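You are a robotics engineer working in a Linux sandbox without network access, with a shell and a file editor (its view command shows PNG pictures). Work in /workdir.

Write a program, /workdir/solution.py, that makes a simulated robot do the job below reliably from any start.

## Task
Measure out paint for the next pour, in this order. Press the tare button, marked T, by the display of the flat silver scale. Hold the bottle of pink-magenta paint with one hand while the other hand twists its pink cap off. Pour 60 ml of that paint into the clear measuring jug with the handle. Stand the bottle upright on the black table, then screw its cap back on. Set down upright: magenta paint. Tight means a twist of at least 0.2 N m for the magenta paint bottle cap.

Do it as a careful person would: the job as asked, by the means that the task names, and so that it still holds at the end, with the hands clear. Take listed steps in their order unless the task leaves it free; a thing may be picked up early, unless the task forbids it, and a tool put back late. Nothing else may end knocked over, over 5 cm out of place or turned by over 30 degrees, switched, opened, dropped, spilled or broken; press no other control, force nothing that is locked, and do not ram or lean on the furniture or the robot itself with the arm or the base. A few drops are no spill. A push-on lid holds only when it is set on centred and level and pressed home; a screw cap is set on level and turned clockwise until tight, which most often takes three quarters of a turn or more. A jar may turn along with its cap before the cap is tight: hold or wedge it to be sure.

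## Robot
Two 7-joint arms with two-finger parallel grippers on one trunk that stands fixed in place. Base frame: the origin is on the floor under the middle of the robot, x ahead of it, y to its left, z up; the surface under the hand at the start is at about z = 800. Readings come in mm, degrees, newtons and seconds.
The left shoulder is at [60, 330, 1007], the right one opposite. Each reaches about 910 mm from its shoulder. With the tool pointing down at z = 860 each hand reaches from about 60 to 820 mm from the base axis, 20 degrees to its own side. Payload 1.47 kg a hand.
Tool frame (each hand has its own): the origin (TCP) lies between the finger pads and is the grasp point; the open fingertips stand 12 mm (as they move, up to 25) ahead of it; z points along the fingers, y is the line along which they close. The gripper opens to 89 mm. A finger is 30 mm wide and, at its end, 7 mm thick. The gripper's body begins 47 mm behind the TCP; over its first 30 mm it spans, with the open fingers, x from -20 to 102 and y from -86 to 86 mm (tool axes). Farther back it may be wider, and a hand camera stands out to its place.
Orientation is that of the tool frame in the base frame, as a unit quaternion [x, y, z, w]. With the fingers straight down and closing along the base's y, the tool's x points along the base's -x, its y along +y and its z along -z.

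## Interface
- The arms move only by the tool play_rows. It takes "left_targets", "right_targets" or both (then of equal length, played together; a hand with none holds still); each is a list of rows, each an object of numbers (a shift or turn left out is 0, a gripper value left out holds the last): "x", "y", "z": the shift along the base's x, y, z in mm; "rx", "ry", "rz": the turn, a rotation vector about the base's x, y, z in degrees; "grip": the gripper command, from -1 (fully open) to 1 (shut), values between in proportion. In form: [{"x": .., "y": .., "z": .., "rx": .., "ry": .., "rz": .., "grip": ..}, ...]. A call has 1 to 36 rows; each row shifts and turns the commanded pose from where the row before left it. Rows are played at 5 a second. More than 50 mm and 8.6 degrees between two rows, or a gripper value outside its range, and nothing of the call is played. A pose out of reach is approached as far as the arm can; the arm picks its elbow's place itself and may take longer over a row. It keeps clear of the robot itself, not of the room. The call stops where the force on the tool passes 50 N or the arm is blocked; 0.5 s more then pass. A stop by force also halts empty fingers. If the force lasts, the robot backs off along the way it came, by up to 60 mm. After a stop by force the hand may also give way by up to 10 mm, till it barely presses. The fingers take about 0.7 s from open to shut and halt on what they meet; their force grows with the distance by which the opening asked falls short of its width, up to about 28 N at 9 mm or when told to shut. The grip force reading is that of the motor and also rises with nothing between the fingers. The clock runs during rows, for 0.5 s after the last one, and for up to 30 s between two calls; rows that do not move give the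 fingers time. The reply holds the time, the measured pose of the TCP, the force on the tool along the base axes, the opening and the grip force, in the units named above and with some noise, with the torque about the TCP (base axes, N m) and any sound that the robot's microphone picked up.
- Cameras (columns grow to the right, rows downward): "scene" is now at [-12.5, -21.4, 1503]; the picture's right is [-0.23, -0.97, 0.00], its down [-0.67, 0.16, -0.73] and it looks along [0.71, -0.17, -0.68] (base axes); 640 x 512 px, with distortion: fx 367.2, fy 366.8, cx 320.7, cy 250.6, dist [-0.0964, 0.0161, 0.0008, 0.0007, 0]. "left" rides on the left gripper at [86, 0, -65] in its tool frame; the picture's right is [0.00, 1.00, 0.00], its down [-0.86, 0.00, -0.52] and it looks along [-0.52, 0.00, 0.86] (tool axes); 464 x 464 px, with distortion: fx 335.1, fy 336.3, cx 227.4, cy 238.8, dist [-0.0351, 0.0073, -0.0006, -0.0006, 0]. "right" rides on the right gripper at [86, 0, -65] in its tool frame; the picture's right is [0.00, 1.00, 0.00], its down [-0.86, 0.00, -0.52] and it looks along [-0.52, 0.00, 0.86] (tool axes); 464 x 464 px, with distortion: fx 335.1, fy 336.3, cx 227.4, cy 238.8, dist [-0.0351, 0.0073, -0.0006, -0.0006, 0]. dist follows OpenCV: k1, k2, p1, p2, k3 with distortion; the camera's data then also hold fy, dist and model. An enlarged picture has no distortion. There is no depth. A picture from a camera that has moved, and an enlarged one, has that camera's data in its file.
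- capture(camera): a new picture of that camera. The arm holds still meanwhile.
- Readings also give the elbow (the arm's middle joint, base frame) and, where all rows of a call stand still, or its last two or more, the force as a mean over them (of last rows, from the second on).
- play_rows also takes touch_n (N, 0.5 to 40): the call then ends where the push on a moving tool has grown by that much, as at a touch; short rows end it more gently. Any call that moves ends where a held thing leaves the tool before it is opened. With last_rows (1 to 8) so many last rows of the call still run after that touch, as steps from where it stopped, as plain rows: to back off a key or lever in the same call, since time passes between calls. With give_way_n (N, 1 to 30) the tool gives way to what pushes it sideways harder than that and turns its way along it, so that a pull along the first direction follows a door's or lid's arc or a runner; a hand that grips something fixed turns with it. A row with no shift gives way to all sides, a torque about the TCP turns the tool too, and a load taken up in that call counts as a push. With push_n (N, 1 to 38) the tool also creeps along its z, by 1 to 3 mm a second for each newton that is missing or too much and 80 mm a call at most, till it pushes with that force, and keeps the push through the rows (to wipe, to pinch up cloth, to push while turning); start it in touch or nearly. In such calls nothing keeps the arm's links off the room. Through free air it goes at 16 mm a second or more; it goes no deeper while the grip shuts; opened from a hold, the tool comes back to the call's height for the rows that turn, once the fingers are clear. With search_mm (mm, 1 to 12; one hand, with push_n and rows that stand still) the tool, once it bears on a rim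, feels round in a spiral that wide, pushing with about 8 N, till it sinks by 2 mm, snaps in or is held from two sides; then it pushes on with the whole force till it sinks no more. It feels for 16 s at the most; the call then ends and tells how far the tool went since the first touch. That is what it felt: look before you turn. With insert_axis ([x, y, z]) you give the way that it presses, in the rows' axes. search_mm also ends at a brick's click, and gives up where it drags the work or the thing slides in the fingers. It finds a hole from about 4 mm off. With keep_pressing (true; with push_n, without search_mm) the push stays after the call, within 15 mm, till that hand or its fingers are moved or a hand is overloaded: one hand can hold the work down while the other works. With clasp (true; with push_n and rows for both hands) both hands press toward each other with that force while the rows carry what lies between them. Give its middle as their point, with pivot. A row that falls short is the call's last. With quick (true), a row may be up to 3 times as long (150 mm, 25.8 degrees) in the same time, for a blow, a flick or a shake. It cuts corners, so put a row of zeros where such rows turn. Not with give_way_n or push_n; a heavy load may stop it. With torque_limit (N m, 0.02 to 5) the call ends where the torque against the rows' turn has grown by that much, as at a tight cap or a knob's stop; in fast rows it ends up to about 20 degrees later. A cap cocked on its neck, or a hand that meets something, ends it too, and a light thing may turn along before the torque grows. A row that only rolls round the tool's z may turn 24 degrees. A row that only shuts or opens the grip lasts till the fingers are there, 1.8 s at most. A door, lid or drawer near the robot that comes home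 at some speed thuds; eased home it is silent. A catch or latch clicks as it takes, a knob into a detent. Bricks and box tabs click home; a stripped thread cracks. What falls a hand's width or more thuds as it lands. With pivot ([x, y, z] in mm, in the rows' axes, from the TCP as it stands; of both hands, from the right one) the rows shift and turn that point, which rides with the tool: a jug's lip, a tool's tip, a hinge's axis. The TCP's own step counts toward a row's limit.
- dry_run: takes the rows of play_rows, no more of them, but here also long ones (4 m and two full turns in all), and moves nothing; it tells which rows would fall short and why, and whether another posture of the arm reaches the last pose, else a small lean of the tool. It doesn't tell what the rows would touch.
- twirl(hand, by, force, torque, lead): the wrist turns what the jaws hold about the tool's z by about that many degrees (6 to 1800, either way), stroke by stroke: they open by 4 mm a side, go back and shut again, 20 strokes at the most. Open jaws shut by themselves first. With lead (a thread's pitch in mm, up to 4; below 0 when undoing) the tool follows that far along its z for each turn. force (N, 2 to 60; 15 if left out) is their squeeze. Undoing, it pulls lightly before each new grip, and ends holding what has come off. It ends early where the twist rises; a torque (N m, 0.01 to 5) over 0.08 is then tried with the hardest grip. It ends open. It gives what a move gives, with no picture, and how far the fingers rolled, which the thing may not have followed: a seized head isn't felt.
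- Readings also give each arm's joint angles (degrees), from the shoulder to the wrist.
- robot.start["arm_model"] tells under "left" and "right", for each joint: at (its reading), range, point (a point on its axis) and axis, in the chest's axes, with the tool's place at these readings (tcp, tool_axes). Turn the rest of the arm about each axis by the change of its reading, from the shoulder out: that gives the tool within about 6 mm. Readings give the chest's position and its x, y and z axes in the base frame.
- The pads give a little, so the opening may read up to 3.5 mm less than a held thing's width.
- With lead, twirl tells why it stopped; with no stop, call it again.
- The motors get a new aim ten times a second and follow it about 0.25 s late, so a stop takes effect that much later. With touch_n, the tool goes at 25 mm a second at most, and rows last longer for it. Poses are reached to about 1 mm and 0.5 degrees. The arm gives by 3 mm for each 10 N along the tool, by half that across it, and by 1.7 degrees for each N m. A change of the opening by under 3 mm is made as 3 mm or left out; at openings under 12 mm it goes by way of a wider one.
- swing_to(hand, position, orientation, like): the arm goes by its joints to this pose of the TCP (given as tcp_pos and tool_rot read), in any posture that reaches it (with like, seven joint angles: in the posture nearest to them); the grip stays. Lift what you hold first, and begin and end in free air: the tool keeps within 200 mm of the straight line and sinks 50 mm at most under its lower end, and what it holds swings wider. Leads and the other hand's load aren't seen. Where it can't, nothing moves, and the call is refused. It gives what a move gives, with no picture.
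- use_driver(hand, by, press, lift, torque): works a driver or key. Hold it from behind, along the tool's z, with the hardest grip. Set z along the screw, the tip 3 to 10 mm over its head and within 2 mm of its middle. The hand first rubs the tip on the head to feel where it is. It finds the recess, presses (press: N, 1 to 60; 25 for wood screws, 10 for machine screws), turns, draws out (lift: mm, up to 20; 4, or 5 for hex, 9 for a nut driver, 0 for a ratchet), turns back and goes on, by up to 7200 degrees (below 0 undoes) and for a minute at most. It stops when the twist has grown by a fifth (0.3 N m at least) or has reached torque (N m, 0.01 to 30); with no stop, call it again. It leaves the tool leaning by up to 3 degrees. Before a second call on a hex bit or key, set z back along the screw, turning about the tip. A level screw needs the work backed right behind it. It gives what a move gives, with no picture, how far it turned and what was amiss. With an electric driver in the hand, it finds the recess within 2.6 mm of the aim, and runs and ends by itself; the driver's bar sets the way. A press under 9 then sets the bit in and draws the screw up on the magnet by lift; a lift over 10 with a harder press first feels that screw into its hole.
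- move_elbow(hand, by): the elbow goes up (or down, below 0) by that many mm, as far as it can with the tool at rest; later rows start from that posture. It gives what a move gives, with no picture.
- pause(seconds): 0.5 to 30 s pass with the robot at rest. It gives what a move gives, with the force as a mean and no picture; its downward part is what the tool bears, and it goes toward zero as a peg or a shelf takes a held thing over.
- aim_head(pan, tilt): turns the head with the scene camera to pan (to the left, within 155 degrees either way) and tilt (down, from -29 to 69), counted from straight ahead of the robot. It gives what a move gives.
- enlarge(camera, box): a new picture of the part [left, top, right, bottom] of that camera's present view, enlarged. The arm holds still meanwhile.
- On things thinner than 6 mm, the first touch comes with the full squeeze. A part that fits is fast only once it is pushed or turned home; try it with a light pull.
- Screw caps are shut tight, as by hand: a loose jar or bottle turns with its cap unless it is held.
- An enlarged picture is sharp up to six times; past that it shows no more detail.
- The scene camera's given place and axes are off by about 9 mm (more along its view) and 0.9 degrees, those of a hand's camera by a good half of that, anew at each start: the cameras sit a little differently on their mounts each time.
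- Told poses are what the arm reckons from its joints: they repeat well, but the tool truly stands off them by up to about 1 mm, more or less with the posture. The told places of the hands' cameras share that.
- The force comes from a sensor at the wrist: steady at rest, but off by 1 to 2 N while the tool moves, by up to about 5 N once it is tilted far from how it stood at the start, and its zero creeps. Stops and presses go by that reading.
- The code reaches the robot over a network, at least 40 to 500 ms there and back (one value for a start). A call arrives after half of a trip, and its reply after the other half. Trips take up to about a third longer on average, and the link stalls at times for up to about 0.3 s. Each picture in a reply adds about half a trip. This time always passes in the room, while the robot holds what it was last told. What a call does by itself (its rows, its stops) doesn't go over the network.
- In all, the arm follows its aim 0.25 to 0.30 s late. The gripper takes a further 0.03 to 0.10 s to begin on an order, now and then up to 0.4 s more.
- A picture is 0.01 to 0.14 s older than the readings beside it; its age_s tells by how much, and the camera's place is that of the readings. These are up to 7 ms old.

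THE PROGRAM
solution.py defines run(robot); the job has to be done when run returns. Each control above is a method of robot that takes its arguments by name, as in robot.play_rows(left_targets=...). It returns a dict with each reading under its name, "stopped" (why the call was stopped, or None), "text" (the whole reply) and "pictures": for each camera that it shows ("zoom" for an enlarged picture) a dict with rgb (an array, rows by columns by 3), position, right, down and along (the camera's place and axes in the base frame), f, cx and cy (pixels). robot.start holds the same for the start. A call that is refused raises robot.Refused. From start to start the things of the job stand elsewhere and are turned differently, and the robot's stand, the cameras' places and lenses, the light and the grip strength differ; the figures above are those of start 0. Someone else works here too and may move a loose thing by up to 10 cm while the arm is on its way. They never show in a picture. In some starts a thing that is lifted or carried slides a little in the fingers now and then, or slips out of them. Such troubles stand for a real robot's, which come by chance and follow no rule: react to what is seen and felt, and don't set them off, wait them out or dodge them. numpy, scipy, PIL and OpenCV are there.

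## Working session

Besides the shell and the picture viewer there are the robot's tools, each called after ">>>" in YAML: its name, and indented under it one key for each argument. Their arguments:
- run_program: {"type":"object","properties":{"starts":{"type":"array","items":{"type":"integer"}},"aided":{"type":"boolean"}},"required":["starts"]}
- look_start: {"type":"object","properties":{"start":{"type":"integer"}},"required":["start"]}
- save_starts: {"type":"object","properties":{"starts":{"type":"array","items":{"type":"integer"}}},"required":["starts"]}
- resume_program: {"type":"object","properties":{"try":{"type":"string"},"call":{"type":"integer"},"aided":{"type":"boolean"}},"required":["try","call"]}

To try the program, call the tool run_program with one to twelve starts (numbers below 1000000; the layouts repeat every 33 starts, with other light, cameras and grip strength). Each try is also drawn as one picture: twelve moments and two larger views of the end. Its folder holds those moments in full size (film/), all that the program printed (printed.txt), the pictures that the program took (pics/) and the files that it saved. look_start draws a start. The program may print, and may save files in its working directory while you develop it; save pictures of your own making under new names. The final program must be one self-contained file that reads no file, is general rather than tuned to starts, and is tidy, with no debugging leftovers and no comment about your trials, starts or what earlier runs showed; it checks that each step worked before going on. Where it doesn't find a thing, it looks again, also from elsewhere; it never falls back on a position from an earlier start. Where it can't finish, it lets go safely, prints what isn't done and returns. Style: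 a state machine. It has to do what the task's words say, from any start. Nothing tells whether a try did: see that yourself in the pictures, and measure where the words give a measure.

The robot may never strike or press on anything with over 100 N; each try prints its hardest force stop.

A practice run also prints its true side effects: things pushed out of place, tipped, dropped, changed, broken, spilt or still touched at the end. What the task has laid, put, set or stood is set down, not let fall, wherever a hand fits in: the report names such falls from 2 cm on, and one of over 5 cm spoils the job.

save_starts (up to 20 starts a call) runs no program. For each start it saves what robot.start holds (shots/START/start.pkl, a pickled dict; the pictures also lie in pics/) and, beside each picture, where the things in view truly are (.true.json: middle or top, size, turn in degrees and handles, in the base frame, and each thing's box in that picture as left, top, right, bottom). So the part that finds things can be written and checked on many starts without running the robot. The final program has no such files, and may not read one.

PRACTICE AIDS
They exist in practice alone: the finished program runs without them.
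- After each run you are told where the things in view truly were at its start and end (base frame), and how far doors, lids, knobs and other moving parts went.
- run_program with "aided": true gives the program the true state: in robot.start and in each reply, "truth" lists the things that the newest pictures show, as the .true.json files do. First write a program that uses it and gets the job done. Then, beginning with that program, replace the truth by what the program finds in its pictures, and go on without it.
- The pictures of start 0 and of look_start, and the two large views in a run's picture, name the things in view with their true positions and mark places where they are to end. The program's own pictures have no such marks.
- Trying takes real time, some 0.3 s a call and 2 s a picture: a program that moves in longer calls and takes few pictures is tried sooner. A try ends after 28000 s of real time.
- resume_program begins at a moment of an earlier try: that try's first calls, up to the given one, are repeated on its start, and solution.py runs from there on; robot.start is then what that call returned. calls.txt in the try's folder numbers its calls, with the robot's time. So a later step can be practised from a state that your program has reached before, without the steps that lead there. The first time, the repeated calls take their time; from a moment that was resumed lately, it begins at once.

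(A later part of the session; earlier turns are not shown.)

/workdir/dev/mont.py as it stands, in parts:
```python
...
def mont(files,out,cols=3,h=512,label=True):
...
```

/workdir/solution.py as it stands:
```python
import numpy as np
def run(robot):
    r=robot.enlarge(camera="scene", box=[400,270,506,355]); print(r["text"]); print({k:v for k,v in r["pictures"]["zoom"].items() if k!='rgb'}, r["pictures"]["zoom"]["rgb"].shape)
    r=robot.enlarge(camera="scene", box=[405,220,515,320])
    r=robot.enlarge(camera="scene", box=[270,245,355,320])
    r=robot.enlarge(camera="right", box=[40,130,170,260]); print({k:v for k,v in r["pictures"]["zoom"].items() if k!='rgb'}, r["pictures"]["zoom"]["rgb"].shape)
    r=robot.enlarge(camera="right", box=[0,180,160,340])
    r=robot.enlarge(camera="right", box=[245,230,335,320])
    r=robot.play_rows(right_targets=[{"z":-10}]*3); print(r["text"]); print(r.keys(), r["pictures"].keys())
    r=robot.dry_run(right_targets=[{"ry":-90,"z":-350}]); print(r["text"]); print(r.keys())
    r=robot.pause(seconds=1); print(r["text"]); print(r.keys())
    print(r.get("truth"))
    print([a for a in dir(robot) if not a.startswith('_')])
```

View /workdir/dev/m.jpg

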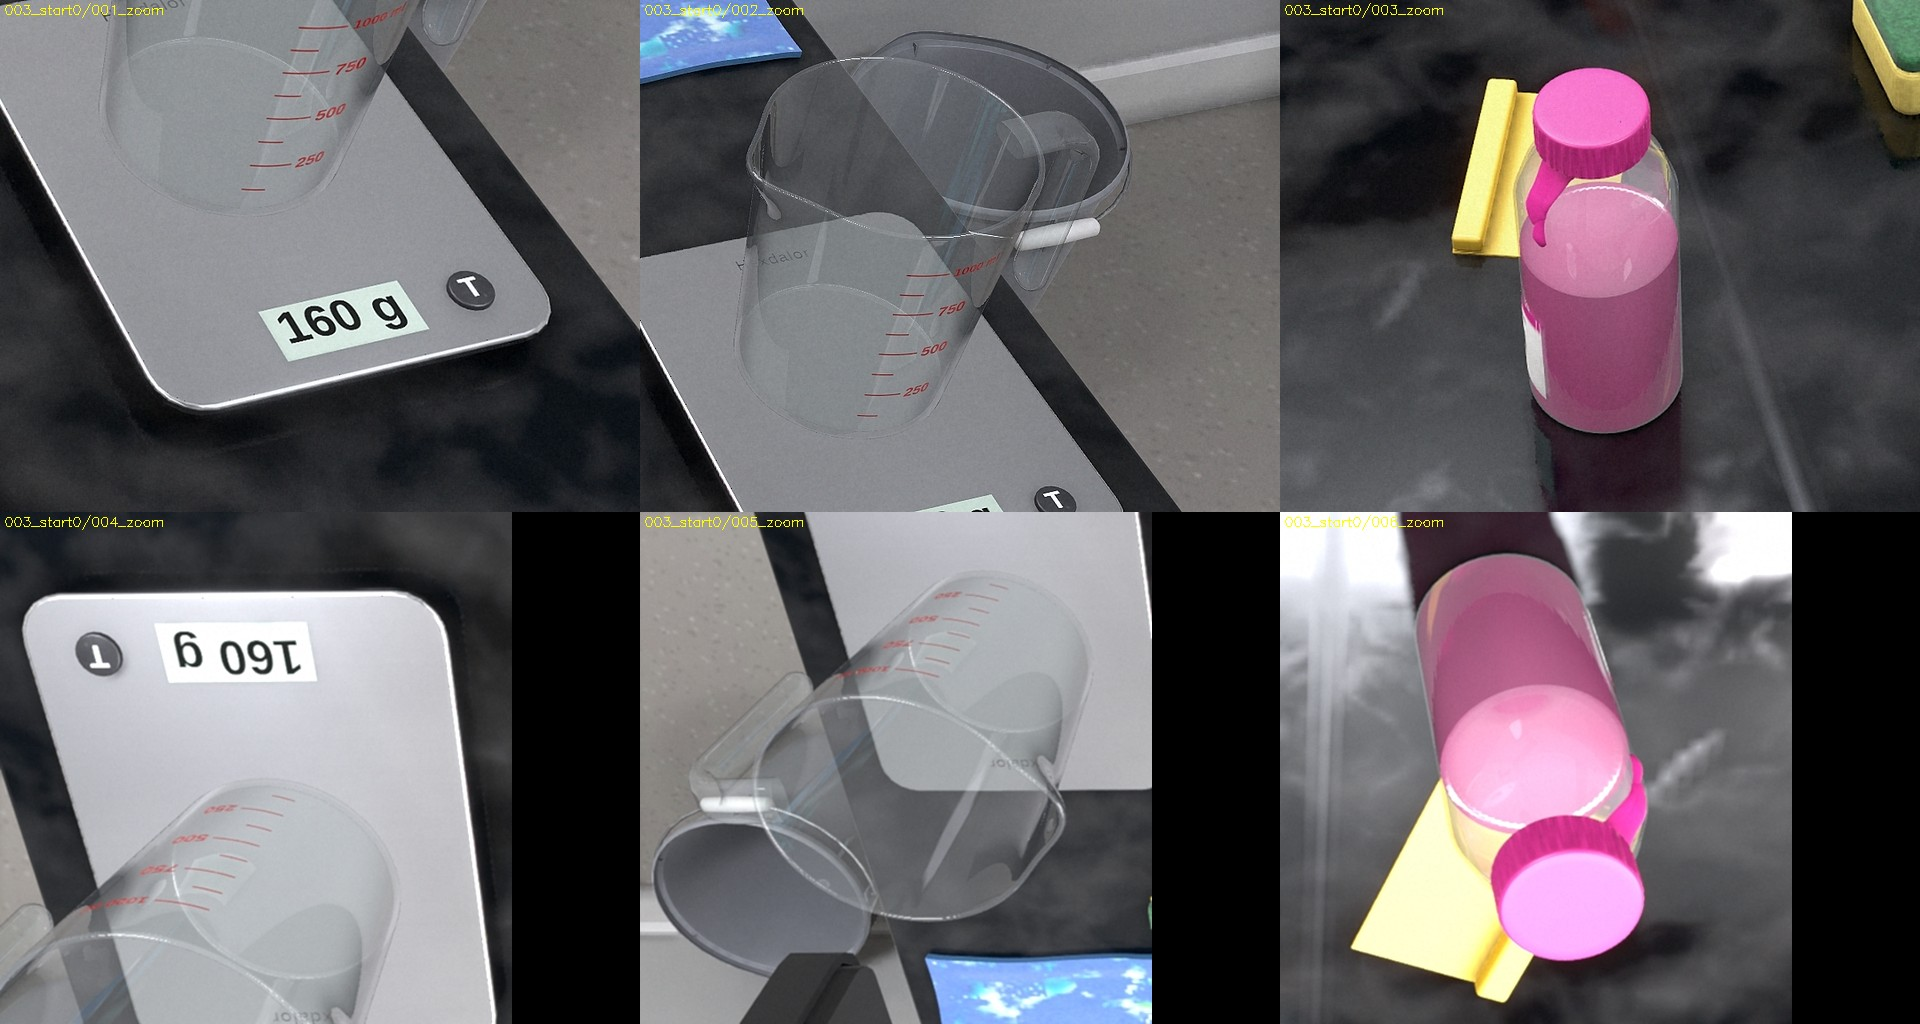

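```bash
cd /workdir; cat > dev/kin.py <<'E'
import pickle,numpy as np
from scipy.spatial.transform import Rotation as Ro
from scipy.optimize import least_squares
S=pickle.load(open('/workdir/shots/0/start.pkl','rb'))
M=S['arm_model']; CH=np.array([0,0,1007.])
def fk(side,q):
    m=M[side]; R=np.eye(3); t=np.zeros(3); pts=[]; axs=[]
    for i in range(7):
        a=np.array(m['axis'][i]); a/=np.linalg.norm(a); p=np.array(m['point'][i])
        pts.append(R@p+t+CH); axs.append(R@a)
        Ri=Ro.from_rotvec(a*np.radians(q[i]-m['at'][i])).as_matrix()
        t=R@(p-Ri@p)+t; R=R@Ri
    return R@np.array(m['tcp'])+t+CH, R@np.array(m['tool_axes']).T, np.array(pts), np.array(axs)
def ik(side,p,R,q0,w=0.02):
    rg=np.array(M[side]['range'])
    def f(q):
        P,Rr,_,_=fk(side,q)
        return np.r_[P-p,Ro.from_matrix(Rr@R.T).as_rotvec()*300,w*(q-q0)]
    r=least_squares(f,np.clip(q0,rg[:,0]+.1,rg[:,1]-.1),bounds=(rg[:,0],rg[:,1]))
    return r.x,np.linalg.norm(r.fun[:6])
def side(yaw,pitch=0,roll=0):
    z=np.array([np.cos(np.radians(yaw)),np.sin(np.radians(yaw)),0]); x=np.array([0,0,1.]); R=np.c_[x,np.cross(z,x),z]
    return R@Ro.from_euler('z',roll,degrees=True).as_matrix()@Ro.from_euler('y',-pitch,degrees=True).as_matrix()
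def down(yaw=0):
    return Ro.from_euler('z',yaw,degrees=True).as_matrix()@np.diag([-1.,1,-1])
if __name__=='__main__':
    np.set_printoptions(precision=0,suppress=True,linewidth=160)
    print(fk('right',[74.1,-36.9,-26.9,99.5,-17.3,113.3,-134.9])[0])
    rng=np.random.default_rng(0); rg=np.array(M['right']['range'])
    for p,yaw in [((380,30,860),90),((400,0,860),70)]:
        print(p,yaw); sols=[]
        for k in range(60):
            q,e=ik('right',np.array(p,float),side(yaw),rng.uniform(rg[:,0],rg[:,1]),0.002)
            if e<0.5:
                _,_,pts,_=fk('right',q)
                if pts[3][2]>1000 and pts[4][2]>870: sols.append((q,pts))
        for q,pts in sorted(sols,key=lambda s:s[1][3][1]): print(q,'elbow',pts[3],'wrist',pts[4],'margin',np.minimum(q-rg[:,0],rg[:,1]-q).min().round())
E
python3 dev/kin.py
```

```text
[ 317. -231. 1226.]
(380, 30, 860) 90
[ -45.   56.   65.  140.   90.   41. -175.] elbow [ 275. -477. 1151.] wrist [ 373. -217.  936.] margin 0.0
[ 135.  -56. -115.  140.   90.   41. -175.] elbow [ 275. -476. 1152.] wrist [ 373. -217.  936.] margin 0.0
[ 150.  -38. -130.  141.   98.   60. -173.] elbow [ 261. -398. 1216.] wrist [ 371. -217.  936.] margin 2.0
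[ 155.  -35. -135.  141.  100.   64. -173.] elbow [ 256. -380. 1225.] wrist [ 370. -217.  935.] margin 2.0
[  -7.   28.   28.  141.  105.   74. -171.] elbow [ 241. -329. 1243.] wrist [ 368. -217.  935.] margin 4.0
[  63.   33.  -42.  144.  121.  104. -160.] elbow [ 177. -174. 1232.] wrist [ 355. -217.  932.] margin 15.0
(400, 0, 860) 70
[-50.  53.  65. 148. 119.  46. 161.] elbow [ 255. -491. 1164.] wrist [ 339. -240.  932.] margin 14.0
[-30.  31.  48. 151. 124.  67. 173.] elbow [ 236. -386. 1240.] wrist [ 324. -235.  936.] margin 2.0
[-26.  29.  44. 151. 124.  70. 175.] elbow [ 232. -372. 1246.] wrist [ 322. -234.  936.] margin 0.0
[-26.  29.  44. 151. 124.  70. 175.] elbow [ 232. -372. 1246.] wrist [ 322. -234.  936.] margin 0.0
[  25.   20.   -3.  153.  132.   86. -174.] elbow [ 195. -270. 1265.] wrist [ 308. -229.  936.] margin 1.0
[  50.   22.  -26.  154.  136.   92. -169.] elbow [ 175. -229. 1262.] wrist [ 302. -227.  935.] margin 6.0
[  58.   23.  -33.  154.  138.   94. -167.] elbow [ 167. -213. 1259.] wrist [ 299. -226.  934.] margin 8.0
[-118.  -24.  143.  155.  139.   95. -166.] elbow [ 162. -205. 1257.] wrist [ 298. -226.  934.] margin 9.0
[  84.   35.  -54.  156.  148.  104. -156.] elbow [ 123. -144. 1230.] wrist [ 286. -221.  929.] margin 19.0
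[  87.   38.  -57.  156.  151.  105. -153.] elbow [ 113. -130. 1221.] wrist [ 283. -220.  928.] margin 22.0
[ -83.  -48.  118.  157.  161.  110. -143.] elbow [  75.  -90. 1183.] wrist [ 273. -216.  921.] margin 14.0
[ -76.  -58.  117.  158.  171.  113. -134.] elbow [  43.  -65. 1142.] wrist [ 264. -213.  912.] margin 4.0
[ -74.  -62.  117.  158.  175.  113. -130.] elbow [  31.  -59. 1126.] wrist [ 261. -212.  909.] margin 0.0
[ 111.   71.  -63.  158. -175.  113. -121.] elbow [   1.  -48. 1081.] wrist [ 254. -210.  899.] margin 0.0
```

```bash
cd /workdir; cat > dev/lib.py <<'E'
import numpy as np, cv2, pickle, time
from scipy.spatial.transform import Rotation as Ro
np.set_printoptions(precision=2,suppress=True,linewidth=160)
def side(yaw,pitch=0,roll=0):
    z=np.array([np.cos(np.radians(yaw)),np.sin(np.radians(yaw)),0]); x=np.array([0,0,1.]); R=np.c_[x,np.cross(z,x),z]
    return R@Ro.from_euler('z',roll,degrees=True).as_matrix()@Ro.from_euler('y',-pitch,degrees=True).as_matrix()
def down(yaw=0,lean=0):
    return Ro.from_euler('z',yaw,degrees=True).as_matrix()@Ro.from_euler('y',-lean,degrees=True).as_matrix()@np.diag([-1.,1,-1])
def grip_for(w): return float(np.clip(1-2*w/89.0,-1,1))
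class B:
    def __init__(s,robot):
        s.r=robot; s.s=dict(robot.start); s.n=0
    def call(s,name,**k):
        r=getattr(s.r,name)(**k); s.n+=1
        s.s.update(r); s.last=r
        return r
    def pos(s,h): return np.array(s.s[h+'_tcp_pos'],float)
    def rot(s,h): return Ro.from_quat(s.s[h+'_tool_rot']).as_matrix()
    def show(s,h,tag=''):
        r=s.s
        print(f"[{s.n}] {tag} t={r['t']} stop={r['stopped']} p={r[h+'_tcp_pos']} rv={Ro.from_quat(r[h+'_tool_rot']).as_quat()} F={r[h+'_ft_force']} M={r[h+'_moment']} w={r[h+'_gripper_width']} gf={r[h+'_grasp_force']} q={r[h+'_joint angles']} el={r[h+'_elbow']}")
        known=('t:','left_','right_','chest','head pan','left joints','right joints')
        ex=[l for l in s.last['text'].split('\n') if not l.startswith(known)]
        if ex: print('     ',ex)
    def rows(s,h,p=None,R=None,mm=40,deg=8,grip=None):
        p0,R0=s.pos(h),s.rot(h)
        d=np.zeros(3) if p is None else np.array(p,float)-p0
        w=np.zeros(3) if R is None else np.degrees(Ro.from_matrix(R@R0.T).as_rotvec())
        n=int(max(1,np.ceil(np.linalg.norm(d)/mm),np.ceil(np.linalg.norm(w)/deg)))
        row=dict(zip(('x','y','z','rx','ry','rz'),map(float,np.r_[d,w]/n)))
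        if grip is not None: row['grip']=grip
        return [dict(row) for _ in range(n)]
    def play(s,h,rows,**k):
        for i in range(0,len(rows),36):
            r=s.call('play_rows',**{h+'_targets':rows[i:i+36]},**k)
            if r['stopped']: break
        return r
    def move(s,h,p=None,R=None,mm=40,deg=8,grip=None,tag='move',**k):
        r=s.play(h,s.rows(h,p,R,mm,deg,grip),**k); s.show(h,tag); return r
    def grip(s,h,g):
        r=s.play(h,[{'grip':g}]); s.show(h,'grip'); return r
    def swing(s,h,p,R,like=None):
        k={} if like is None else {'like':[float(v) for v in like]}
        r=s.call('swing_to',hand=h,position=[float(v) for v in p],orientation=[float(v) for v in Ro.from_matrix(R).as_quat()],**k); s.show(h,'swing'); return r
    def cap(s,c): return s.call('capture',camera=c)['pictures'][c]
    def zoom(s,c,box): return s.call('enlarge',camera=c,box=[float(v) for v in box])['pictures']['zoom']
    def zoom_at(s,c,P,half):
        pic=s.cap(c); u,v=project(pic,P); z=(np.array(P)-pic['position'])@pic['along']; h=half*pic['f']/z
        H,W=pic['rgb'].shape[:2]
        return s.zoom(c,[max(0,u-h*W/H),max(0,v-h),min(W,u+h*W/H),min(H,v+h)])
    def truth(s,name):
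        for t in s.s.get('truth',[]):
            if t['name']==name: return t
def project(pic,P):
    P=np.array(P,float); d=P-pic['position']; z=d@pic['along']; x=d@pic['right']/z; y=d@pic['down']/z
    if 'dist' in pic:
        k1,k2,p1,p2,k3=pic['dist']; r2=x*x+y*y; g=1+k1*r2+k2*r2**2+k3*r2**3
        x,y=x*g+2*p1*x*y+p2*(r2+2*x*x), y*g+p1*(r2+2*y*y)+2*p2*x*y
    return np.stack([pic['f']*x+pic['cx'],pic.get('fy',pic['f'])*y+pic['cy']],-1)
E
cat > dev/e1.py <<'E'
def run(robot):
    b=B(robot)
    # right gripper seen by the left hand camera from the side
    b.move('left',(380,200,1200),down(0))
    P=np.array([420,-150,1120.])
    b.move('right',P,down(0))
    # left camera looks along -y, horizontally
    R=side(-90,-31)
    b.swing('left',np.array([420,250,1190.])-R@np.array([86,0,-65]),R)
    for w in (89,0):
        b.grip('right',grip_for(w)); b.zoom_at('left',P+[0,0,90],160)
    b.zoom_at('left',P+[0,0,0],70)
    b.move('right',P,down(90))
    for w in (0,38,46,56,89):
        b.grip('right',grip_for(w)); b.zoom_at('left',P+[0,0,50],110)
    b.cap('right')
E
cat dev/lib.py dev/e1.py > solution.py
```

```text
(no output)
```

>>> run_program:
  starts: [0]
  aided: true

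```text
start 0: the program crashed; ended at 3 s after 3 calls; force stops 0; side effects: none; picture: runs/004_start0/film.png
truly, at the start (base frame, mm): scale tare button middle [394.0, -485.0, 819.0], slid to -0.0 (shut 0.0, open 2.0); magenta paint bottle middle [563.0, -130.0, 867.0], turned 144.0 degrees; measuring jug middle [498.0, -445.0, 890.0], turned -90.0 degrees; painting table middle [700.0, 400.0, 400.0], turned -90.0 degrees; aqua stirring stick middle [541.0, 62.0, 853.0], turned -107.0 degrees; magenta paint bottle cap middle [563.0, -130.0, 931.0], turned 144.0 degrees; aqua paint cup middle [545.0, 73.0, 840.0], turned -90.0 degrees; blue stirring stick middle [629.0, 117.0, 856.0], turned -35.0 degrees; blue paint cup middle [612.0, 124.0, 840.0], turned -90.0 degrees; painting spatula middle [581.0, 222.0, 810.0], turned -169.0 degrees; teal stirring stick middle [695.0, 73.0, 853.0], turned -77.0 degrees
truly, at the end (base frame, mm): scale tare button middle [394.0, -485.0, 819.0], slid to -0.0 (shut 0.0, open 2.0); magenta paint bottle middle [563.0, -130.0, 867.0], turned 144.0 degrees; measuring jug middle [498.0, -445.0, 890.0], turned -90.0 degrees; painting table middle [700.0, 400.0, 400.0], turned -90.0 degrees; magenta paint bottle cap middle [563.0, -130.0, 931.0], turned 144.0 degrees; aqua stirring stick middle [541.0, 62.0, 853.0], turned -107.0 degrees; aqua paint cup middle [545.0, 73.0, 840.0], turned -90.0 degrees; plastic paint spreader middle [670.0, -130.0, 804.0], turned -20.0 degrees; painting spatula middle [581.0, 222.0, 810.0], turned -169.0 degrees; scale middle [480.0, -430.0, 809.0], turned -90.0 degrees; blue stirring stick middle [629.0, 117.0, 856.0], turned -35.0 degrees; blue paint cup middle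 [612.0, 124.0, 840.0], turned -90.0 degrees; teal stirring stick middle [695.0, 73.0, 853.0], turned -77.0 degrees; sponge middle [696.0, -320.0, 816.0]
truly, parts that move: scale tare button slides from 0 (shut) to 2 (open) mm: -0 at the start, -0 to -0 on the way, -0 at the end
[1] move t=1.5 stop=None p=[379.7, 200.8, 1199.6] rv=[ 0.  1. -0.  0.] F=[0.0, -0.1, -0.2] M=[0.03, 0.0, 0.02] w=88.8 gf=0.0 q=[30.4, -20.1, -6.1, 98.1, -2.0, 101.8, -155.8] el=[17.9, 360.9, 1300.2]
[2] move t=3.2 stop=None p=[419.8, -150.1, 1119.6] rv=[ 0.  1. -0. -0.] F=[0.1, -0.3, 0.1] M=[0.01, 0.01, 0.0] w=88.8 gf=0.1 q=[78.0, -19.6, -41.4, 105.8, -12.9, 89.3, -141.4] el=[80.9, -396.9, 1296.0]
Traceback (most recent call last):
  File "solution.py", line 68, in run
    b.swing('left',np.array([420,250,1190.])-R@np.array([86,0,-65]),R)
    ~~~~~~~^^^^^^^^^^^^^^^^^^^^^^^^^^^^^^^^^^^^^^^^^^^^^^^^^^^^^^^^^^^
  File "solution.py", line 44, in swing
    r=s.call('swing_to',hand=h,position=[float(v) for v in p],orientation=[float(v) for v in Ro.from_matrix(R).as_quat()],**k); s.show(h,'swing'); return r
  File "solution.py", line 14, in call
    r=getattr(s.r,name)(**k); s.n+=1
Refused: it found no way there; nothing moved
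```

```bash
cd /workdir; cat > dev/e1.py <<'E'
def run(robot):
    b=B(robot)
    b.move('left',(380,300,1200),down(0))
    P=np.array([450,-150,1150.])
    b.move('right',P,down(-15,-36))
    R=b.rot('right')
    def shot(c,h):
        pic=b.zoom_at('scene',P+b.rot('right')@np.array([0,0,-c]),h)
        pickle.dump((pic,b.pos('right'),b.rot('right')),open(f'g{b.n}.pkl','wb'))
    for w in (89,56,46,38,0):
        b.grip('right',grip_for(w)); shot(50,110)
    shot(130,200)
    b.move('right',P,R@Ro.from_euler('z',90,degrees=True).as_matrix())
    shot(130,200); shot(30,80)
    b.grip('right',grip_for(38)); shot(30,80)
    b.cap('right')
E
cat dev/lib.py dev/e1.py > solution.py
```

```text
(no output)
```

>>> run_program:
  starts: [0]
  aided: true

```text
start 0: the program ran to its end; ended at 18 s after 28 calls; force stops 0; side effects: none; picture: runs/005_start0/film.png
truly, at the start (base frame, mm): scale tare button middle [394.0, -485.0, 819.0], slid to -0.0 (shut 0.0, open 2.0); magenta paint bottle middle [563.0, -130.0, 867.0], turned 144.0 degrees; measuring jug middle [498.0, -445.0, 890.0], turned -90.0 degrees; painting table middle [700.0, 400.0, 400.0], turned -90.0 degrees; aqua stirring stick middle [541.0, 62.0, 853.0], turned -107.0 degrees; magenta paint bottle cap middle [563.0, -130.0, 931.0], turned 144.0 degrees; aqua paint cup middle [545.0, 73.0, 840.0], turned -90.0 degrees; blue stirring stick middle [629.0, 117.0, 856.0], turned -35.0 degrees; blue paint cup middle [612.0, 124.0, 840.0], turned -90.0 degrees; painting spatula middle [581.0, 222.0, 810.0], turned -169.0 degrees; teal stirring stick middle [695.0, 73.0, 853.0], turned -77.0 degrees
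truly, at the end (base frame, mm): scale tare button middle [394.0, -485.0, 819.0], slid to -0.0 (shut 0.0, open 2.0); magenta paint bottle middle [563.0, -130.0, 867.0], turned 144.0 degrees; measuring jug middle [498.0, -445.0, 890.0], turned -90.0 degrees; painting table middle [700.0, 400.0, 400.0], turned -90.0 degrees; magenta paint bottle cap middle [563.0, -130.0, 931.0], turned 144.0 degrees; aqua stirring stick middle [541.0, 62.0, 853.0], turned -107.0 degrees; aqua paint cup middle [545.0, 73.0, 840.0], turned -90.0 degrees; plastic paint spreader middle [670.0, -130.0, 804.0], turned -20.0 degrees; painting spatula middle [581.0, 222.0, 810.0], turned -169.0 degrees; blue stirring stick middle [629.0, 117.0, 856.0], turned -35.0 degrees; scale middle [480.0, -430.0, 809.0], turned -90.0 degrees; teal stirring stick middle [695.0, 73.0, 853.0], turned -77.0 degrees; blue paint cup middle [612.0, 124.0, 840.0], turned -90.0 degrees; torch gas knob middle [838.0, -204.0, 933.0], turned to 0.0 degrees (shut 0.0, open 90.0); sponge middle [696.0, -320.0, 816.0]
truly, parts that move: scale tare button slides from 0 (shut) to 2 (open) mm: -0 at the start, -0 to -0 on the way, -0 at the end; torch gas knob turns from 0 (shut) to 90 (open) degrees: 0 at the start, 0 to 0 on the way, 0 at the end
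[1] move t=1.9 stop=None p=[379.4, 300.5, 1199.6] rv=[ 0.  1. -0.  0.] F=[0.0, 0.1, -0.4] M=[-0.01, 0.0, 0.0] w=88.8 gf=0.0 q=[27.1, -25.4, -14.5, 101.5, -6.1, 103.1, -167.5] el=[-5.1, 377.9, 1293.2]
[2] move t=3.6 stop=None p=[450.0, -150.0, 1150.7] rv=[ 0.12  0.94  0.04 -0.3 ] F=[0.6, 0.0, 0.6] M=[-0.05, 0.04, 0.04] w=88.8 gf=0.1 q=[47.8, 31.1, -59.4, 57.6, 39.9, 138.0, -158.9] el=[210.9, -230.9, 1244.0]
[3] grip t=4.5 stop=None p=[450.0, -149.6, 1149.8] rv=[ 0.12  0.94  0.04 -0.31] F=[0.4, 0.0, -0.3] M=[-0.03, 0.06, 0.03] w=88.8 gf=0.1 q=[47.9, 31.0, -59.2, 57.9, 39.8, 137.9, -158.8] el=[209.9, -230.9, 1244.0]
[6] grip t=6.3 stop=None p=[450.0, -149.7, 1149.9] rv=[ 0.12  0.94  0.04 -0.31] F=[0.5, 0.2, -0.2] M=[-0.06, 0.06, 0.05] w=56.0 gf=0.1 q=[47.9, 31.0, -59.2, 57.9, 39.8, 137.9, -158.8] el=[209.9, -230.9, 1244.0]
[9] grip t=7.9 stop=None p=[450.0, -149.7, 1149.9] rv=[ 0.12  0.94  0.04 -0.31] F=[0.3, 0.0, -0.3] M=[-0.03, 0.04, 0.03] w=46.0 gf=0.0 q=[47.9, 31.0, -59.2, 57.9, 39.8, 137.9, -158.8] el=[209.9, -230.9, 1244.0]
[12] grip t=9.4 stop=None p=[450.0, -149.7, 1149.9] rv=[ 0.12  0.94  0.04 -0.31] F=[0.2, 0.2, -0.2] M=[-0.06, 0.02, 0.04] w=38.0 gf=0.1 q=[47.9, 31.0, -59.2, 57.9, 39.8, 137.9, -158.8] el=[209.9, -230.9, 1244.0]
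[15] grip t=11.3 stop=None p=[450.0, -149.7, 1149.9] rv=[ 0.12  0.94  0.04 -0.31] F=[0.4, 0.2, -0.3] M=[-0.06, 0.05, 0.06] w=0.0 gf=22.6 q=[47.9, 31.0, -59.2, 57.9, 39.8, 137.9, -158.8] el=[209.9, -230.9, 1244.0]
[20] move t=15.3 stop=None p=[450.4, -150.3, 1150.1] rv=[ 0.76  0.58 -0.19 -0.25] F=[0.6, -0.1, -0.5] M=[-0.01, 0.09, 0.05] w=0.0 gf=22.4 q=[52.6, 38.6, -77.0, 56.4, 49.1, 143.5, -75.2] el=[217.0, -208.1, 1229.0]
[25] grip t=17.6 stop=None p=[450.2, -149.9, 1150.0] rv=[ 0.75  0.58 -0.18 -0.25] F=[0.4, 0.1, -0.2] M=[-0.03, 0.06, 0.05] w=38.0 gf=0.0 q=[52.6, 38.6, -76.9, 56.4, 49.1, 143.5, -75.4] el=[217.0, -208.1, 1229.0]
```

```bash
cd /workdir; ls runs/005_start0; cat > dev/grid.py <<'E'
import sys; sys.path.insert(0,'/workdir/dev')
from lib import *; from mont import mont
import glob
fs=sorted(glob.glob('/workdir/runs/005_start0/g*.pkl'),key=lambda f:int(f.split('/g')[-1][:-4]))
ims=[]
for i,f in enumerate(fs):
    pic,p,R=pickle.load(open(f,'rb')); im=cv2.cvtColor(pic['rgb'],cv2.COLOR_RGB2BGR).copy()
    im=(255*(im/255.)**0.6).astype(np.uint8)
    ax=1 if i<6 else 0
    for a in range(-120,121,20):
        for z in range(-300,41,20):
            v=np.zeros(3); v[ax]=a; v[2]=z
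            u=project(pic,p+R@v); cv2.circle(im,tuple(int(x) for x in u),2 if a==0 or z%100==0 else 1,(0,0,255),-1)
    ims.append(im)
mont(ims,'/workdir/dev/m.jpg',3,512)
E
python3 dev/grid.py
```

```text
calls.txt
film
film.png
g11.pkl
g14.pkl
g17.pkl
g19.pkl
g22.pkl
g24.pkl
g27.pkl
g5.pkl
g8.pkl
pics
printed.txt
solution.py
```

View /workdir/dev/m.jpg

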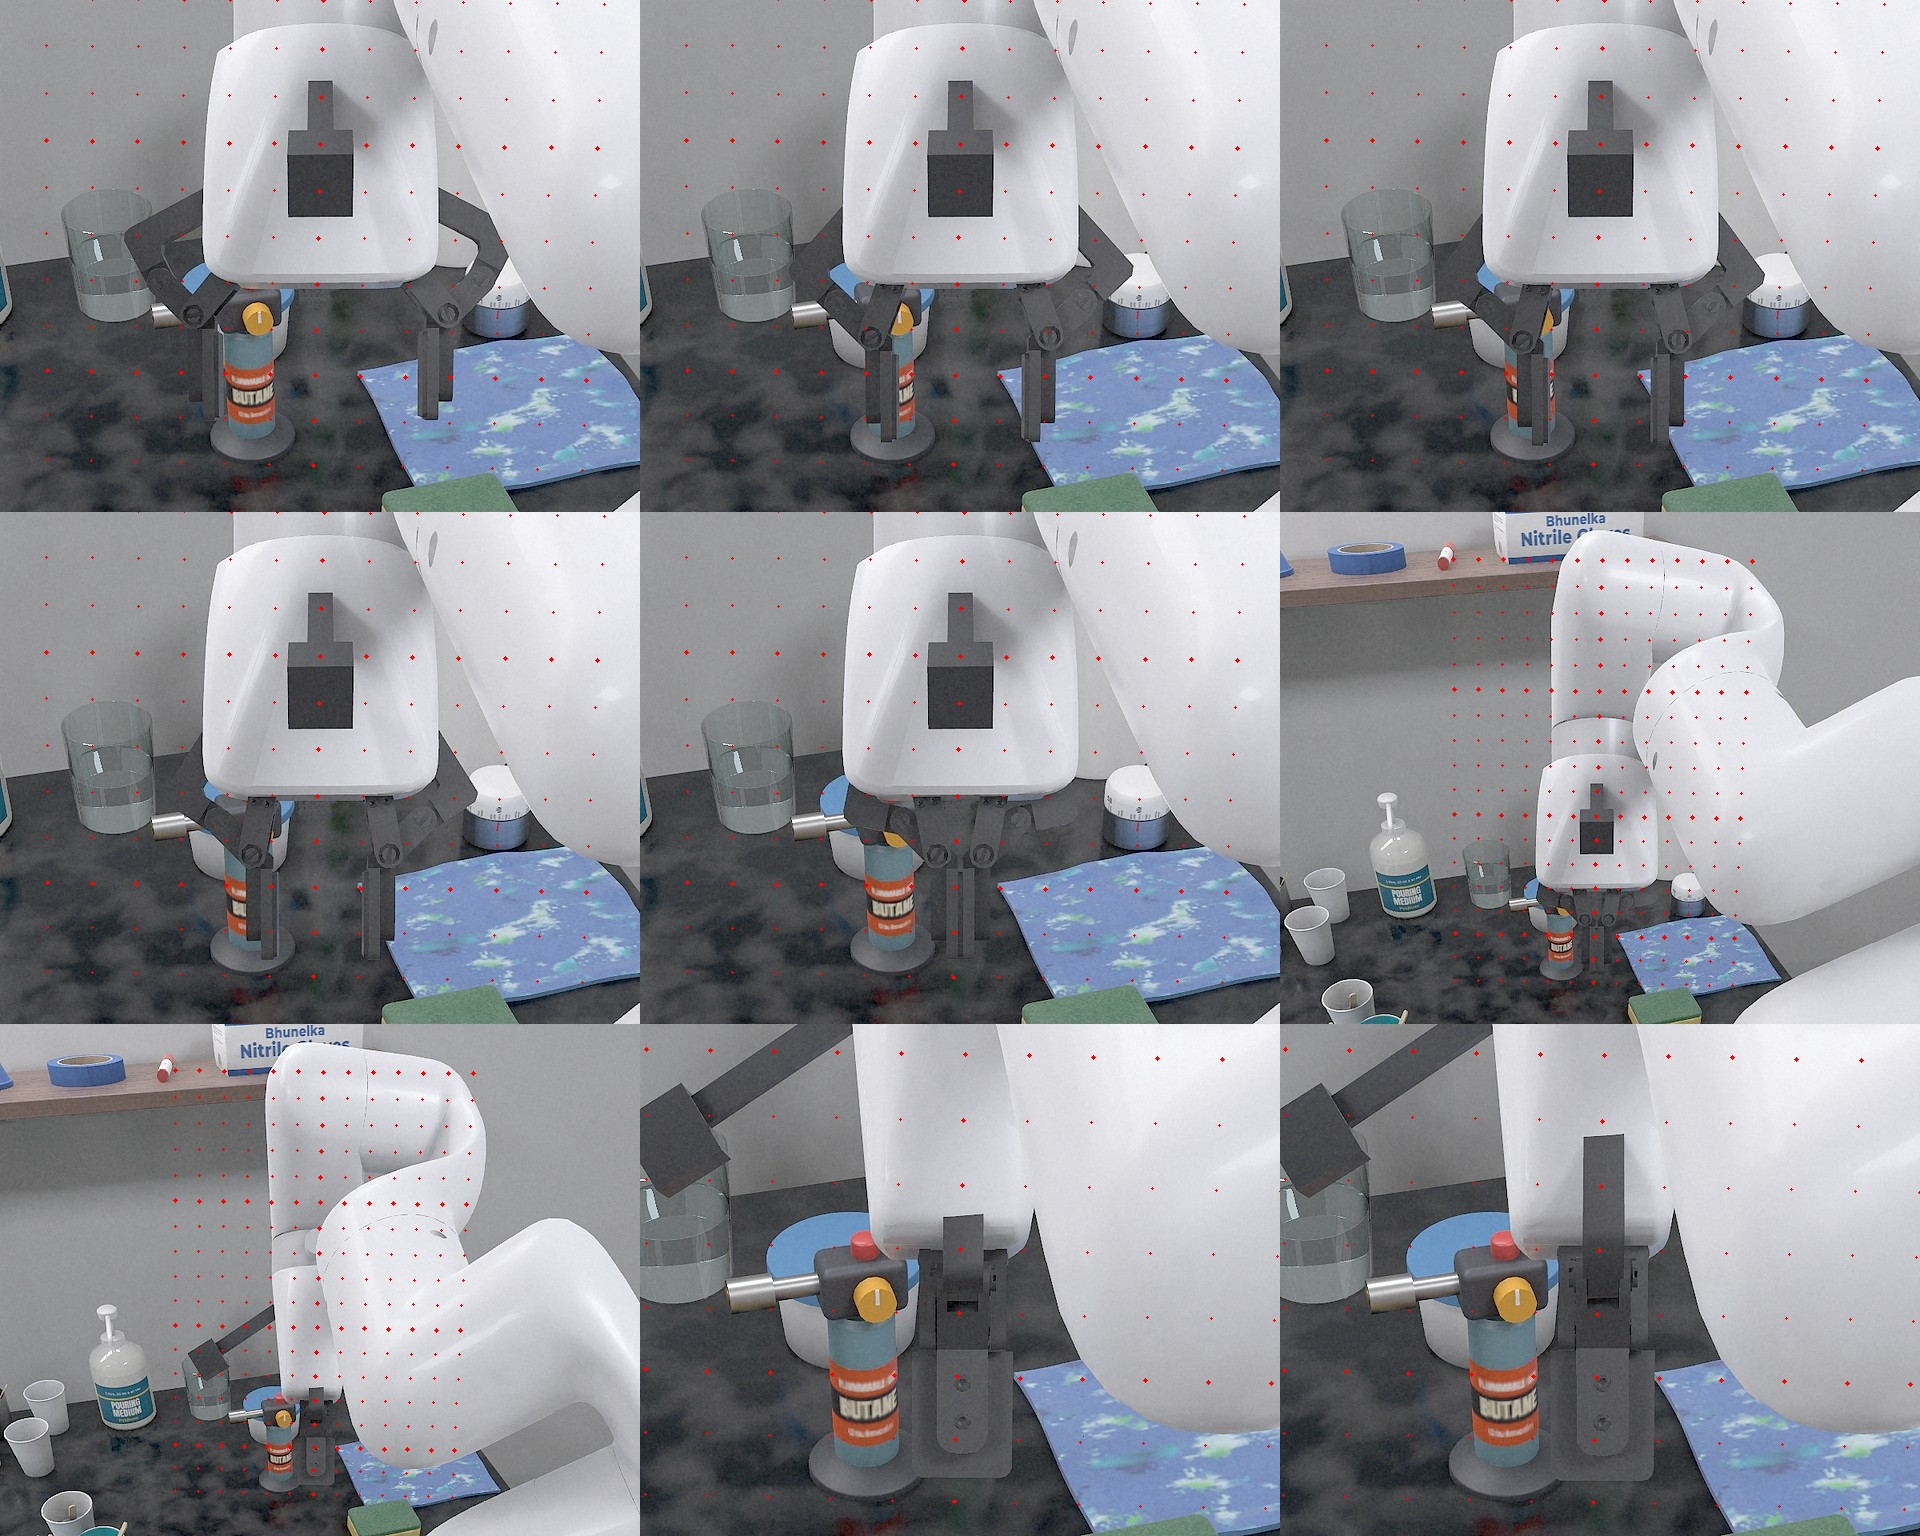

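```bash
cd /workdir; cat > dev/k2.py <<'E'
from kin import *
np.set_printoptions(precision=0,suppress=True,linewidth=160)
q0=np.array([20,25,0,141,110,80,-165.])
for yaw in (90,100,110):
  for W in [(350,-20),(350,30),(350,80),(400,30),(400,80)]:
    q,e=ik('right',np.array([*W,858.]),side(yaw),q0); _,_,pts,_=fk('right',q)
    print(yaw,W,q,round(e,1),'el',pts[3],'wr',pts[4])
print()
for yaw in (90,105):
  q,e=ik('right',np.array([370,30,858.]),side(yaw),q0)
  for p,roll in [((370,30,950),0),((370,30,1060),0),((380,-100,1060),0),((400,-250,1060),0),((410,-445,1060),0),((410,-445,1040),45),((410,-445,1010),70),((410,-445,1000),100)]:
    q,e=ik('right',np.array(p,float),side(yaw,0,roll),q); _,_,pts,_=fk('right',q)
    print(yaw,p,roll,q,round(e,1),'el',pts[3],'wr',pts[4])
E
cd dev; python3 k2.py
```

```text
90 (350, -20) [  16.   22.   -3.  150.  103.   89. -171.] 0.0 el [ 212. -290. 1260.] wr [ 338. -267.  933.]
90 (350, 30) [  20.   23.    2.  147.  112.   85. -171.] 0.0 el [ 212. -272. 1256.] wr [ 338. -217.  933.]
90 (350, 80) [  24.   25.    6.  142.  119.   82. -170.] 0.0 el [ 214. -254. 1250.] wr [ 337. -167.  933.]
90 (400, 30) [  19.   27.    0.  138.  109.   85. -166.] 0.0 el [ 230. -271. 1244.] wr [ 382. -217.  932.]
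90 (400, 80) [  23.   29.    4.  134.  115.   81. -166.] 0.0 el [ 232. -253. 1238.] wr [ 381. -167.  932.]
100 (350, -20) [  15.   25.   -4.  142.   92.   91. -167.] 0.0 el [ 227. -288. 1249.] wr [ 376. -266.  932.]
100 (350, 30) [  20.   26.    0.  140.  100.   88. -166.] 0.0 el [ 227. -270. 1246.] wr [ 375. -216.  932.]
100 (350, 80) [  24.   28.    4.  136.  106.   84. -165.] 0.0 el [ 229. -252. 1240.] wr [ 374. -166.  932.]
100 (400, 30) [  18.   31.   -1.  131.   97.   88. -162.] 0.0 el [ 246. -269. 1231.] wr [ 419. -217.  930.]
100 (400, 80) [  22.   33.    2.  127.  103.   84. -161.] 0.0 el [ 247. -251. 1225.] wr [ 418. -167.  930.]
110 (350, -20) [  16.   29.   -4.  134.   83.   94. -164.] 0.0 el [ 243. -283. 1237.] wr [ 414. -259.  931.]
110 (350, 30) [  20.   30.   -1.  132.   89.   91. -162.] 0.0 el [ 243. -266. 1233.] wr [ 413. -210.  930.]
110 (350, 80) [  24.   32.    2.  128.   95.   87. -161.] 0.0 el [ 244. -247. 1226.] wr [ 411. -161.  930.]
110 (400, 30) [  19.   35.   -2.  122.   88.   92. -158.] 0.0 el [ 262. -264. 1215.] wr [ 457. -212.  928.]
110 (400, 80) [  23.   37.    0.  119.   93.   89. -156.] 0.0 el [ 262. -246. 1209.] wr [ 455. -163.  927.]

90 (370, 30, 950) 0 [  20.    6.    2.  148.  110.   80. -156.] 0.0 el [ 136. -300. 1293.] wr [ 339. -217. 1019.]
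90 (370, 30, 1060) 0 [  21.  -13.    3.  148.  107.   74. -138.] 0.0 el [  46. -333. 1304.] wr [ 319. -217. 1116.]
90 (380, -100, 1060) 0 [   9.  -16.  -12.  151.   86.   89. -135.] 0.0 el [  30. -345. 1303.] wr [ 326. -347. 1114.]
90 (400, -250, 1060) 0 [  -4.   -4.  -26.  138.   67.  109. -138.] 0.0 el [  87. -355. 1302.] wr [ 349. -497. 1117.]
90 (410, -445, 1060) 0 [ -25.   23.  -29.  106.   58.  135. -145.] 0.0 el [ 191. -420. 1259.] wr [ 366. -692. 1122.]
90 (410, -445, 1040) 45 [ -21.   26.  -34.  106.   58.  136. -104.] 0.0 el [ 207. -417. 1251.] wr [ 371. -692. 1105.]
90 (410, -445, 1010) 70 [-18.  30. -37. 106.  58. 136. -84.] 0.0 el [ 225. -418. 1238.] wr [ 377. -692. 1078.]
90 (410, -445, 1000) 100 [-15.  33. -41. 106.  58. 137. -56.] 0.0 el [ 238. -414. 1231.] wr [ 380. -692. 1070.]
105 (370, 30, 950) 0 [  19.   14.   -1.  137.   93.   89. -151.] 0.0 el [ 176. -291. 1278.] wr [ 398. -218. 1017.]
105 (370, 30, 1060) 0 [  19.   -2.   -1.  137.   92.   88. -135.] 0.0 el [ 101. -317. 1302.] wr [ 382. -222. 1114.]
105 (380, -100, 1060) 0 [   8.   -3.  -12.  138.   76.  103. -136.] 0.0 el [  97. -336. 1302.] wr [ 393. -352. 1115.]
105 (400, -250, 1060) 0 [  -5.    8.  -22.  125.   61.  121. -141.] 0.0 el [ 147. -357. 1290.] wr [ 418. -501. 1119.]
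105 (410, -445, 1060) 0 [ -26.   31.  -24.   92.   51.  144. -148.] 0.0 el [ 224. -435. 1232.] wr [ 435. -694. 1125.]
105 (410, -445, 1040) 45 [ -20.   35.  -32.   92.   52.  145. -109.] 0.0 el [ 243. -426. 1221.] wr [ 442. -692. 1108.]
105 (410, -445, 1010) 70 [-16.  39. -37.  92.  51. 145. -90.] 0.0 el [ 261. -421. 1207.] wr [ 448. -690. 1081.]
105 (410, -445, 1000) 100 [-12.  43. -43.  92.  52. 147. -64.] 0.0 el [ 276. -412. 1195.] wr [ 453. -689. 1073.]
```

```bash
cd /workdir; cat > dev/e2.py <<'E'
def run(robot):
    b=B(robot)
    T=np.array(b.truth('scale tare button')['handles'][0]); J=np.array(b.truth('measuring jug')['centre']); Bo=np.array(b.truth('magenta paint bottle')['centre'])
    b.move('left',(330,300,1200),down(0))
    R=down(10,12); tip=R@np.array([11,0,25])
    b.move('right',T-tip-R[:,2]*220,R,grip=-1); b.cap('right')
    b.move('right',T-tip-R[:,2]*60,R); b.cap('right')
    b.grip('right',1); b.cap('right')
    b.move('right',T-tip+[0,0,12],R); b.cap('right')
    r=b.play('right',[{'z':-2}]*9,touch_n=8); b.show('right','press')
    b.zoom_at('scene',T+[0,40,0],90); b.cap('right')
    b.move('right',T-tip-R[:,2]*220,R); b.zoom_at('scene',T+[0,40,0],90)
    R=down(0)
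    b.move('right',[Bo[0],Bo[1],1080],R,grip=-1); b.cap('right')
    b.move('right',[Bo[0],Bo[1],1000],R); b.cap('right')
    b.move('right',[Bo[0],Bo[1],949],R,mm=20); b.cap('right')
    b.grip('right',1); b.cap('right'); b.zoom_at('scene',Bo+[0,0,40],100)
    b.move('right',[Bo[0],Bo[1],961],R,mm=6); b.call('pause',seconds=1); print(b.s['right_mean force'])
    W=J+[-130,470,0]
    b.move('right',[W[0],W[1],961],R,mm=25)
    r=b.play('right',[{'z':-2}]*9,touch_n=3); b.show('right','set')
    b.grip('right',-1); b.cap('right')
    b.move('right',[W[0],W[1],1080],R); b.cap('right')
    R=side(100)
    b.swing('right',np.array([W[0],W[1],1040])-R[:,2]*50,R,like=[19,0,0,140,95,85,-140]); b.cap('scene'); b.cap('right')
    b.move('right',np.array([W[0],W[1],940])-R[:,2]*50,R); b.cap('right')
    b.move('right',np.array([W[0],W[1],858])-R[:,2]*50,R,mm=20); b.cap('right')
    b.move('right',np.array([W[0],W[1],858])-R[:,2]*2,R,mm=15); b.cap('right')
    b.grip('right',1); b.cap('right'); b.cap('scene')
    R=down(0)
    b.move('left',[W[0],W[1],1050],R); b.cap('left')
    b.move('left',[W[0],W[1],949],R,mm=20,grip=grip_for(60)); b.cap('left'); b.cap('right'); b.cap('scene')
E
cat dev/lib.py dev/e2.py > solution.py
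```

```text
(no output)
```

>>> run_program:
  starts: [0]
  aided: true

```text
start 0: the program ran to its end; ended at 54 s after 52 calls; force stops 0; side effects: bottle magenta is still touched; picture: runs/006_start0/film.png
truly, at the start (base frame, mm): scale tare button middle [394.0, -485.0, 819.0], slid to -0.0 (shut 0.0, open 2.0); magenta paint bottle middle [563.0, -130.0, 867.0], turned 144.0 degrees; measuring jug middle [498.0, -445.0, 890.0], turned -90.0 degrees; painting table middle [700.0, 400.0, 400.0], turned -90.0 degrees; aqua stirring stick middle [541.0, 62.0, 853.0], turned -107.0 degrees; magenta paint bottle cap middle [563.0, -130.0, 931.0], turned 144.0 degrees; aqua paint cup middle [545.0, 73.0, 840.0], turned -90.0 degrees; blue stirring stick middle [629.0, 117.0, 856.0], turned -35.0 degrees; blue paint cup middle [612.0, 124.0, 840.0], turned -90.0 degrees; painting spatula middle [581.0, 222.0, 810.0], turned -169.0 degrees; teal stirring stick middle [695.0, 73.0, 853.0], turned -77.0 degrees
truly, at the end (base frame, mm): scale tare button middle [394.0, -485.0, 819.0], slid to -0.0 (shut 0.0, open 2.0); magenta paint bottle middle [368.0, 25.0, 868.0], turned 145.0 degrees; measuring jug middle [498.0, -445.0, 890.0], turned -90.0 degrees; painting table middle [700.0, 400.0, 400.0], turned -90.0 degrees; magenta paint bottle cap middle [368.0, 25.0, 931.0], turned 145.0 degrees; aqua stirring stick middle [541.0, 62.0, 853.0], turned -107.0 degrees; aqua paint cup middle [545.0, 73.0, 840.0], turned -90.0 degrees; painting spatula middle [581.0, 222.0, 810.0], turned -169.0 degrees; blue paint cup middle [612.0, 124.0, 840.0], turned -90.0 degrees; teal paint cup middle [693.0, 84.0, 840.0], turned -90.0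 degrees; plastic paint spreader middle [670.0, -130.0, 804.0], turned -20.0 degrees
truly, parts that move: scale tare button slides from 0 (shut) to 2 (open) mm: -0 at the start, -0 to 0.9 on the way, -0 at the end; torch gas knob turns from 0 (shut) to 90 (open) degrees: 0 at the start, 0 to 0 on the way, 0 at the end; torch igniter slides from 0 (shut) to 5 (open) mm: -0 at the start, -0 to -0 on the way, -0 at the end
, -2.0] M=[0.07, 0.01, 0.01] w=38.0 gf=28.0 q=[147.2, -32.6, -85.2, 115.2, -34.6, 71.7, -104.8] el=[218.0, -369.9, 1256.0]
[30] set t=32.4 stop=stopped in row 8 (right hand): the force on the tool changed by as much as was asked; the commanded pose now lies on the row's line, as far along as the tool got p=[368.0, 25.0, 949.5] rv=[ 0.  1. -0.  0.] F=[0.2, 0.3, -1.8] M=[-0.05, 0.03, 0.01] w=38.0 gf=27.8 q=[147.8, -32.9, -86.5, 116.4, -35.3, 70.1, -104.4] el=[219.8, -368.8, 1255.0]
      ["stopped in row 8 (right hand): the force on the tool changed by as much as was asked; the commanded pose now lies on the row's line, as far along as the tool got"]
[31] grip t=33.8 stop=None p=[368.3, 25.3, 949.0] rv=[ 0.  1. -0.  0.] F=[0.0, -0.2, 0.3] M=[0.03, 0.0, 0.01] w=88.5 gf=0.0 q=[147.8, -32.8, -86.6, 116.5, -35.5, 69.8, -104.3] el=[219.8, -368.8, 1255.0]
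[33] move t=35.5 stop=None p=[367.9, 23.8, 1080.5] rv=[ 0.  1. -0.  0.] F=[0.4, -0.4, 0.0] M=[0.04, 0.03, 0.0] w=88.5 gf=0.1 q=[145.2, -28.3, -77.1, 99.1, -27.8, 88.1, -109.1] el=[195.1, -361.2, 1270.1]
[35] swing t=39.2 stop=None p=[377.1, -24.5, 1040.0] rv=[-0.45 -0.54 -0.45  0.54] F=[1.0, 0.8, -1.3] M=[0.18, 0.06, 0.18] w=88.5 gf=0.0 q=[16.5, -4.3, -6.5, 142.9, 89.7, 89.6, -138.6] el=[90.9, -326.9, 1303.0]
[38] move t=40.9 stop=None p=[376.2, -24.0, 940.1] rv=[ 0.45  0.54  0.45 -0.54] F=[1.5, 0.4, -1.2] M=[0.17, 0.07, 0.25] w=88.5 gf=0.2 q=[15.9, 12.1, -6.1, 142.1, 90.5, 91.3, -154.2] el=[170.0, -304.0, 1282.2]
[40] move t=42.8 stop=None p=[377.0, -24.0, 858.2] rv=[-0.46 -0.54 -0.46  0.54] F=[1.1, 0.5, -1.3] M=[0.18, 0.06, 0.19] w=88.5 gf=0.0 q=[15.0, 27.8, -5.2, 137.4, 91.0, 92.3, -165.0] el=[238.1, -287.1, 1241.9]
[42] move t=44.6 stop=None p=[368.1, 22.9, 858.0] rv=[ 0.45  0.54  0.45 -0.54] F=[1.2, 0.3, -1.2] M=[0.16, 0.05, 0.19] w=88.5 gf=0.1 q=[18.8, 27.9, -1.0, 136.9, 97.7, 88.3, -164.8] el=[233.9, -272.1, 1241.9]
[44] grip t=46.6 stop=None p=[368.1, 23.1, 858.1] rv=[-0.45 -0.54 -0.45  0.54] F=[1.5, 0.4, -1.3] M=[0.19, 0.06, 0.22] w=51.5 gf=26.9 q=[18.8, 27.8, -0.9, 136.9, 97.8, 88.3, -164.8] el=[233.9, -272.1, 1241.9]
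[47] move t=50.2 stop=None p=[367.9, 25.9, 1051.4] rv=[ 0.  1. -0.  0.] F=[0.0, 0.0, -0.1] M=[-0.02, -0.01, 0.01] w=88.8 gf=0.1 q=[37.5, -9.2, 6.5, 113.0, 1.1, 76.1, -136.3] el=[59.9, 323.0, 1305.0]
[49] move t=53.2 stop=None p=[368.1, 24.5, 947.8] rv=[0. 1. 0. 0.] F=[0.2, -0.2, -0.2] M=[0.02, 0.05, 0.01] w=60.0 gf=0.0 q=[37.5, -5.6, 7.1, 126.4, 0.8, 59.1, -135.9] el=[74.8, 311.0, 1303.9]
```

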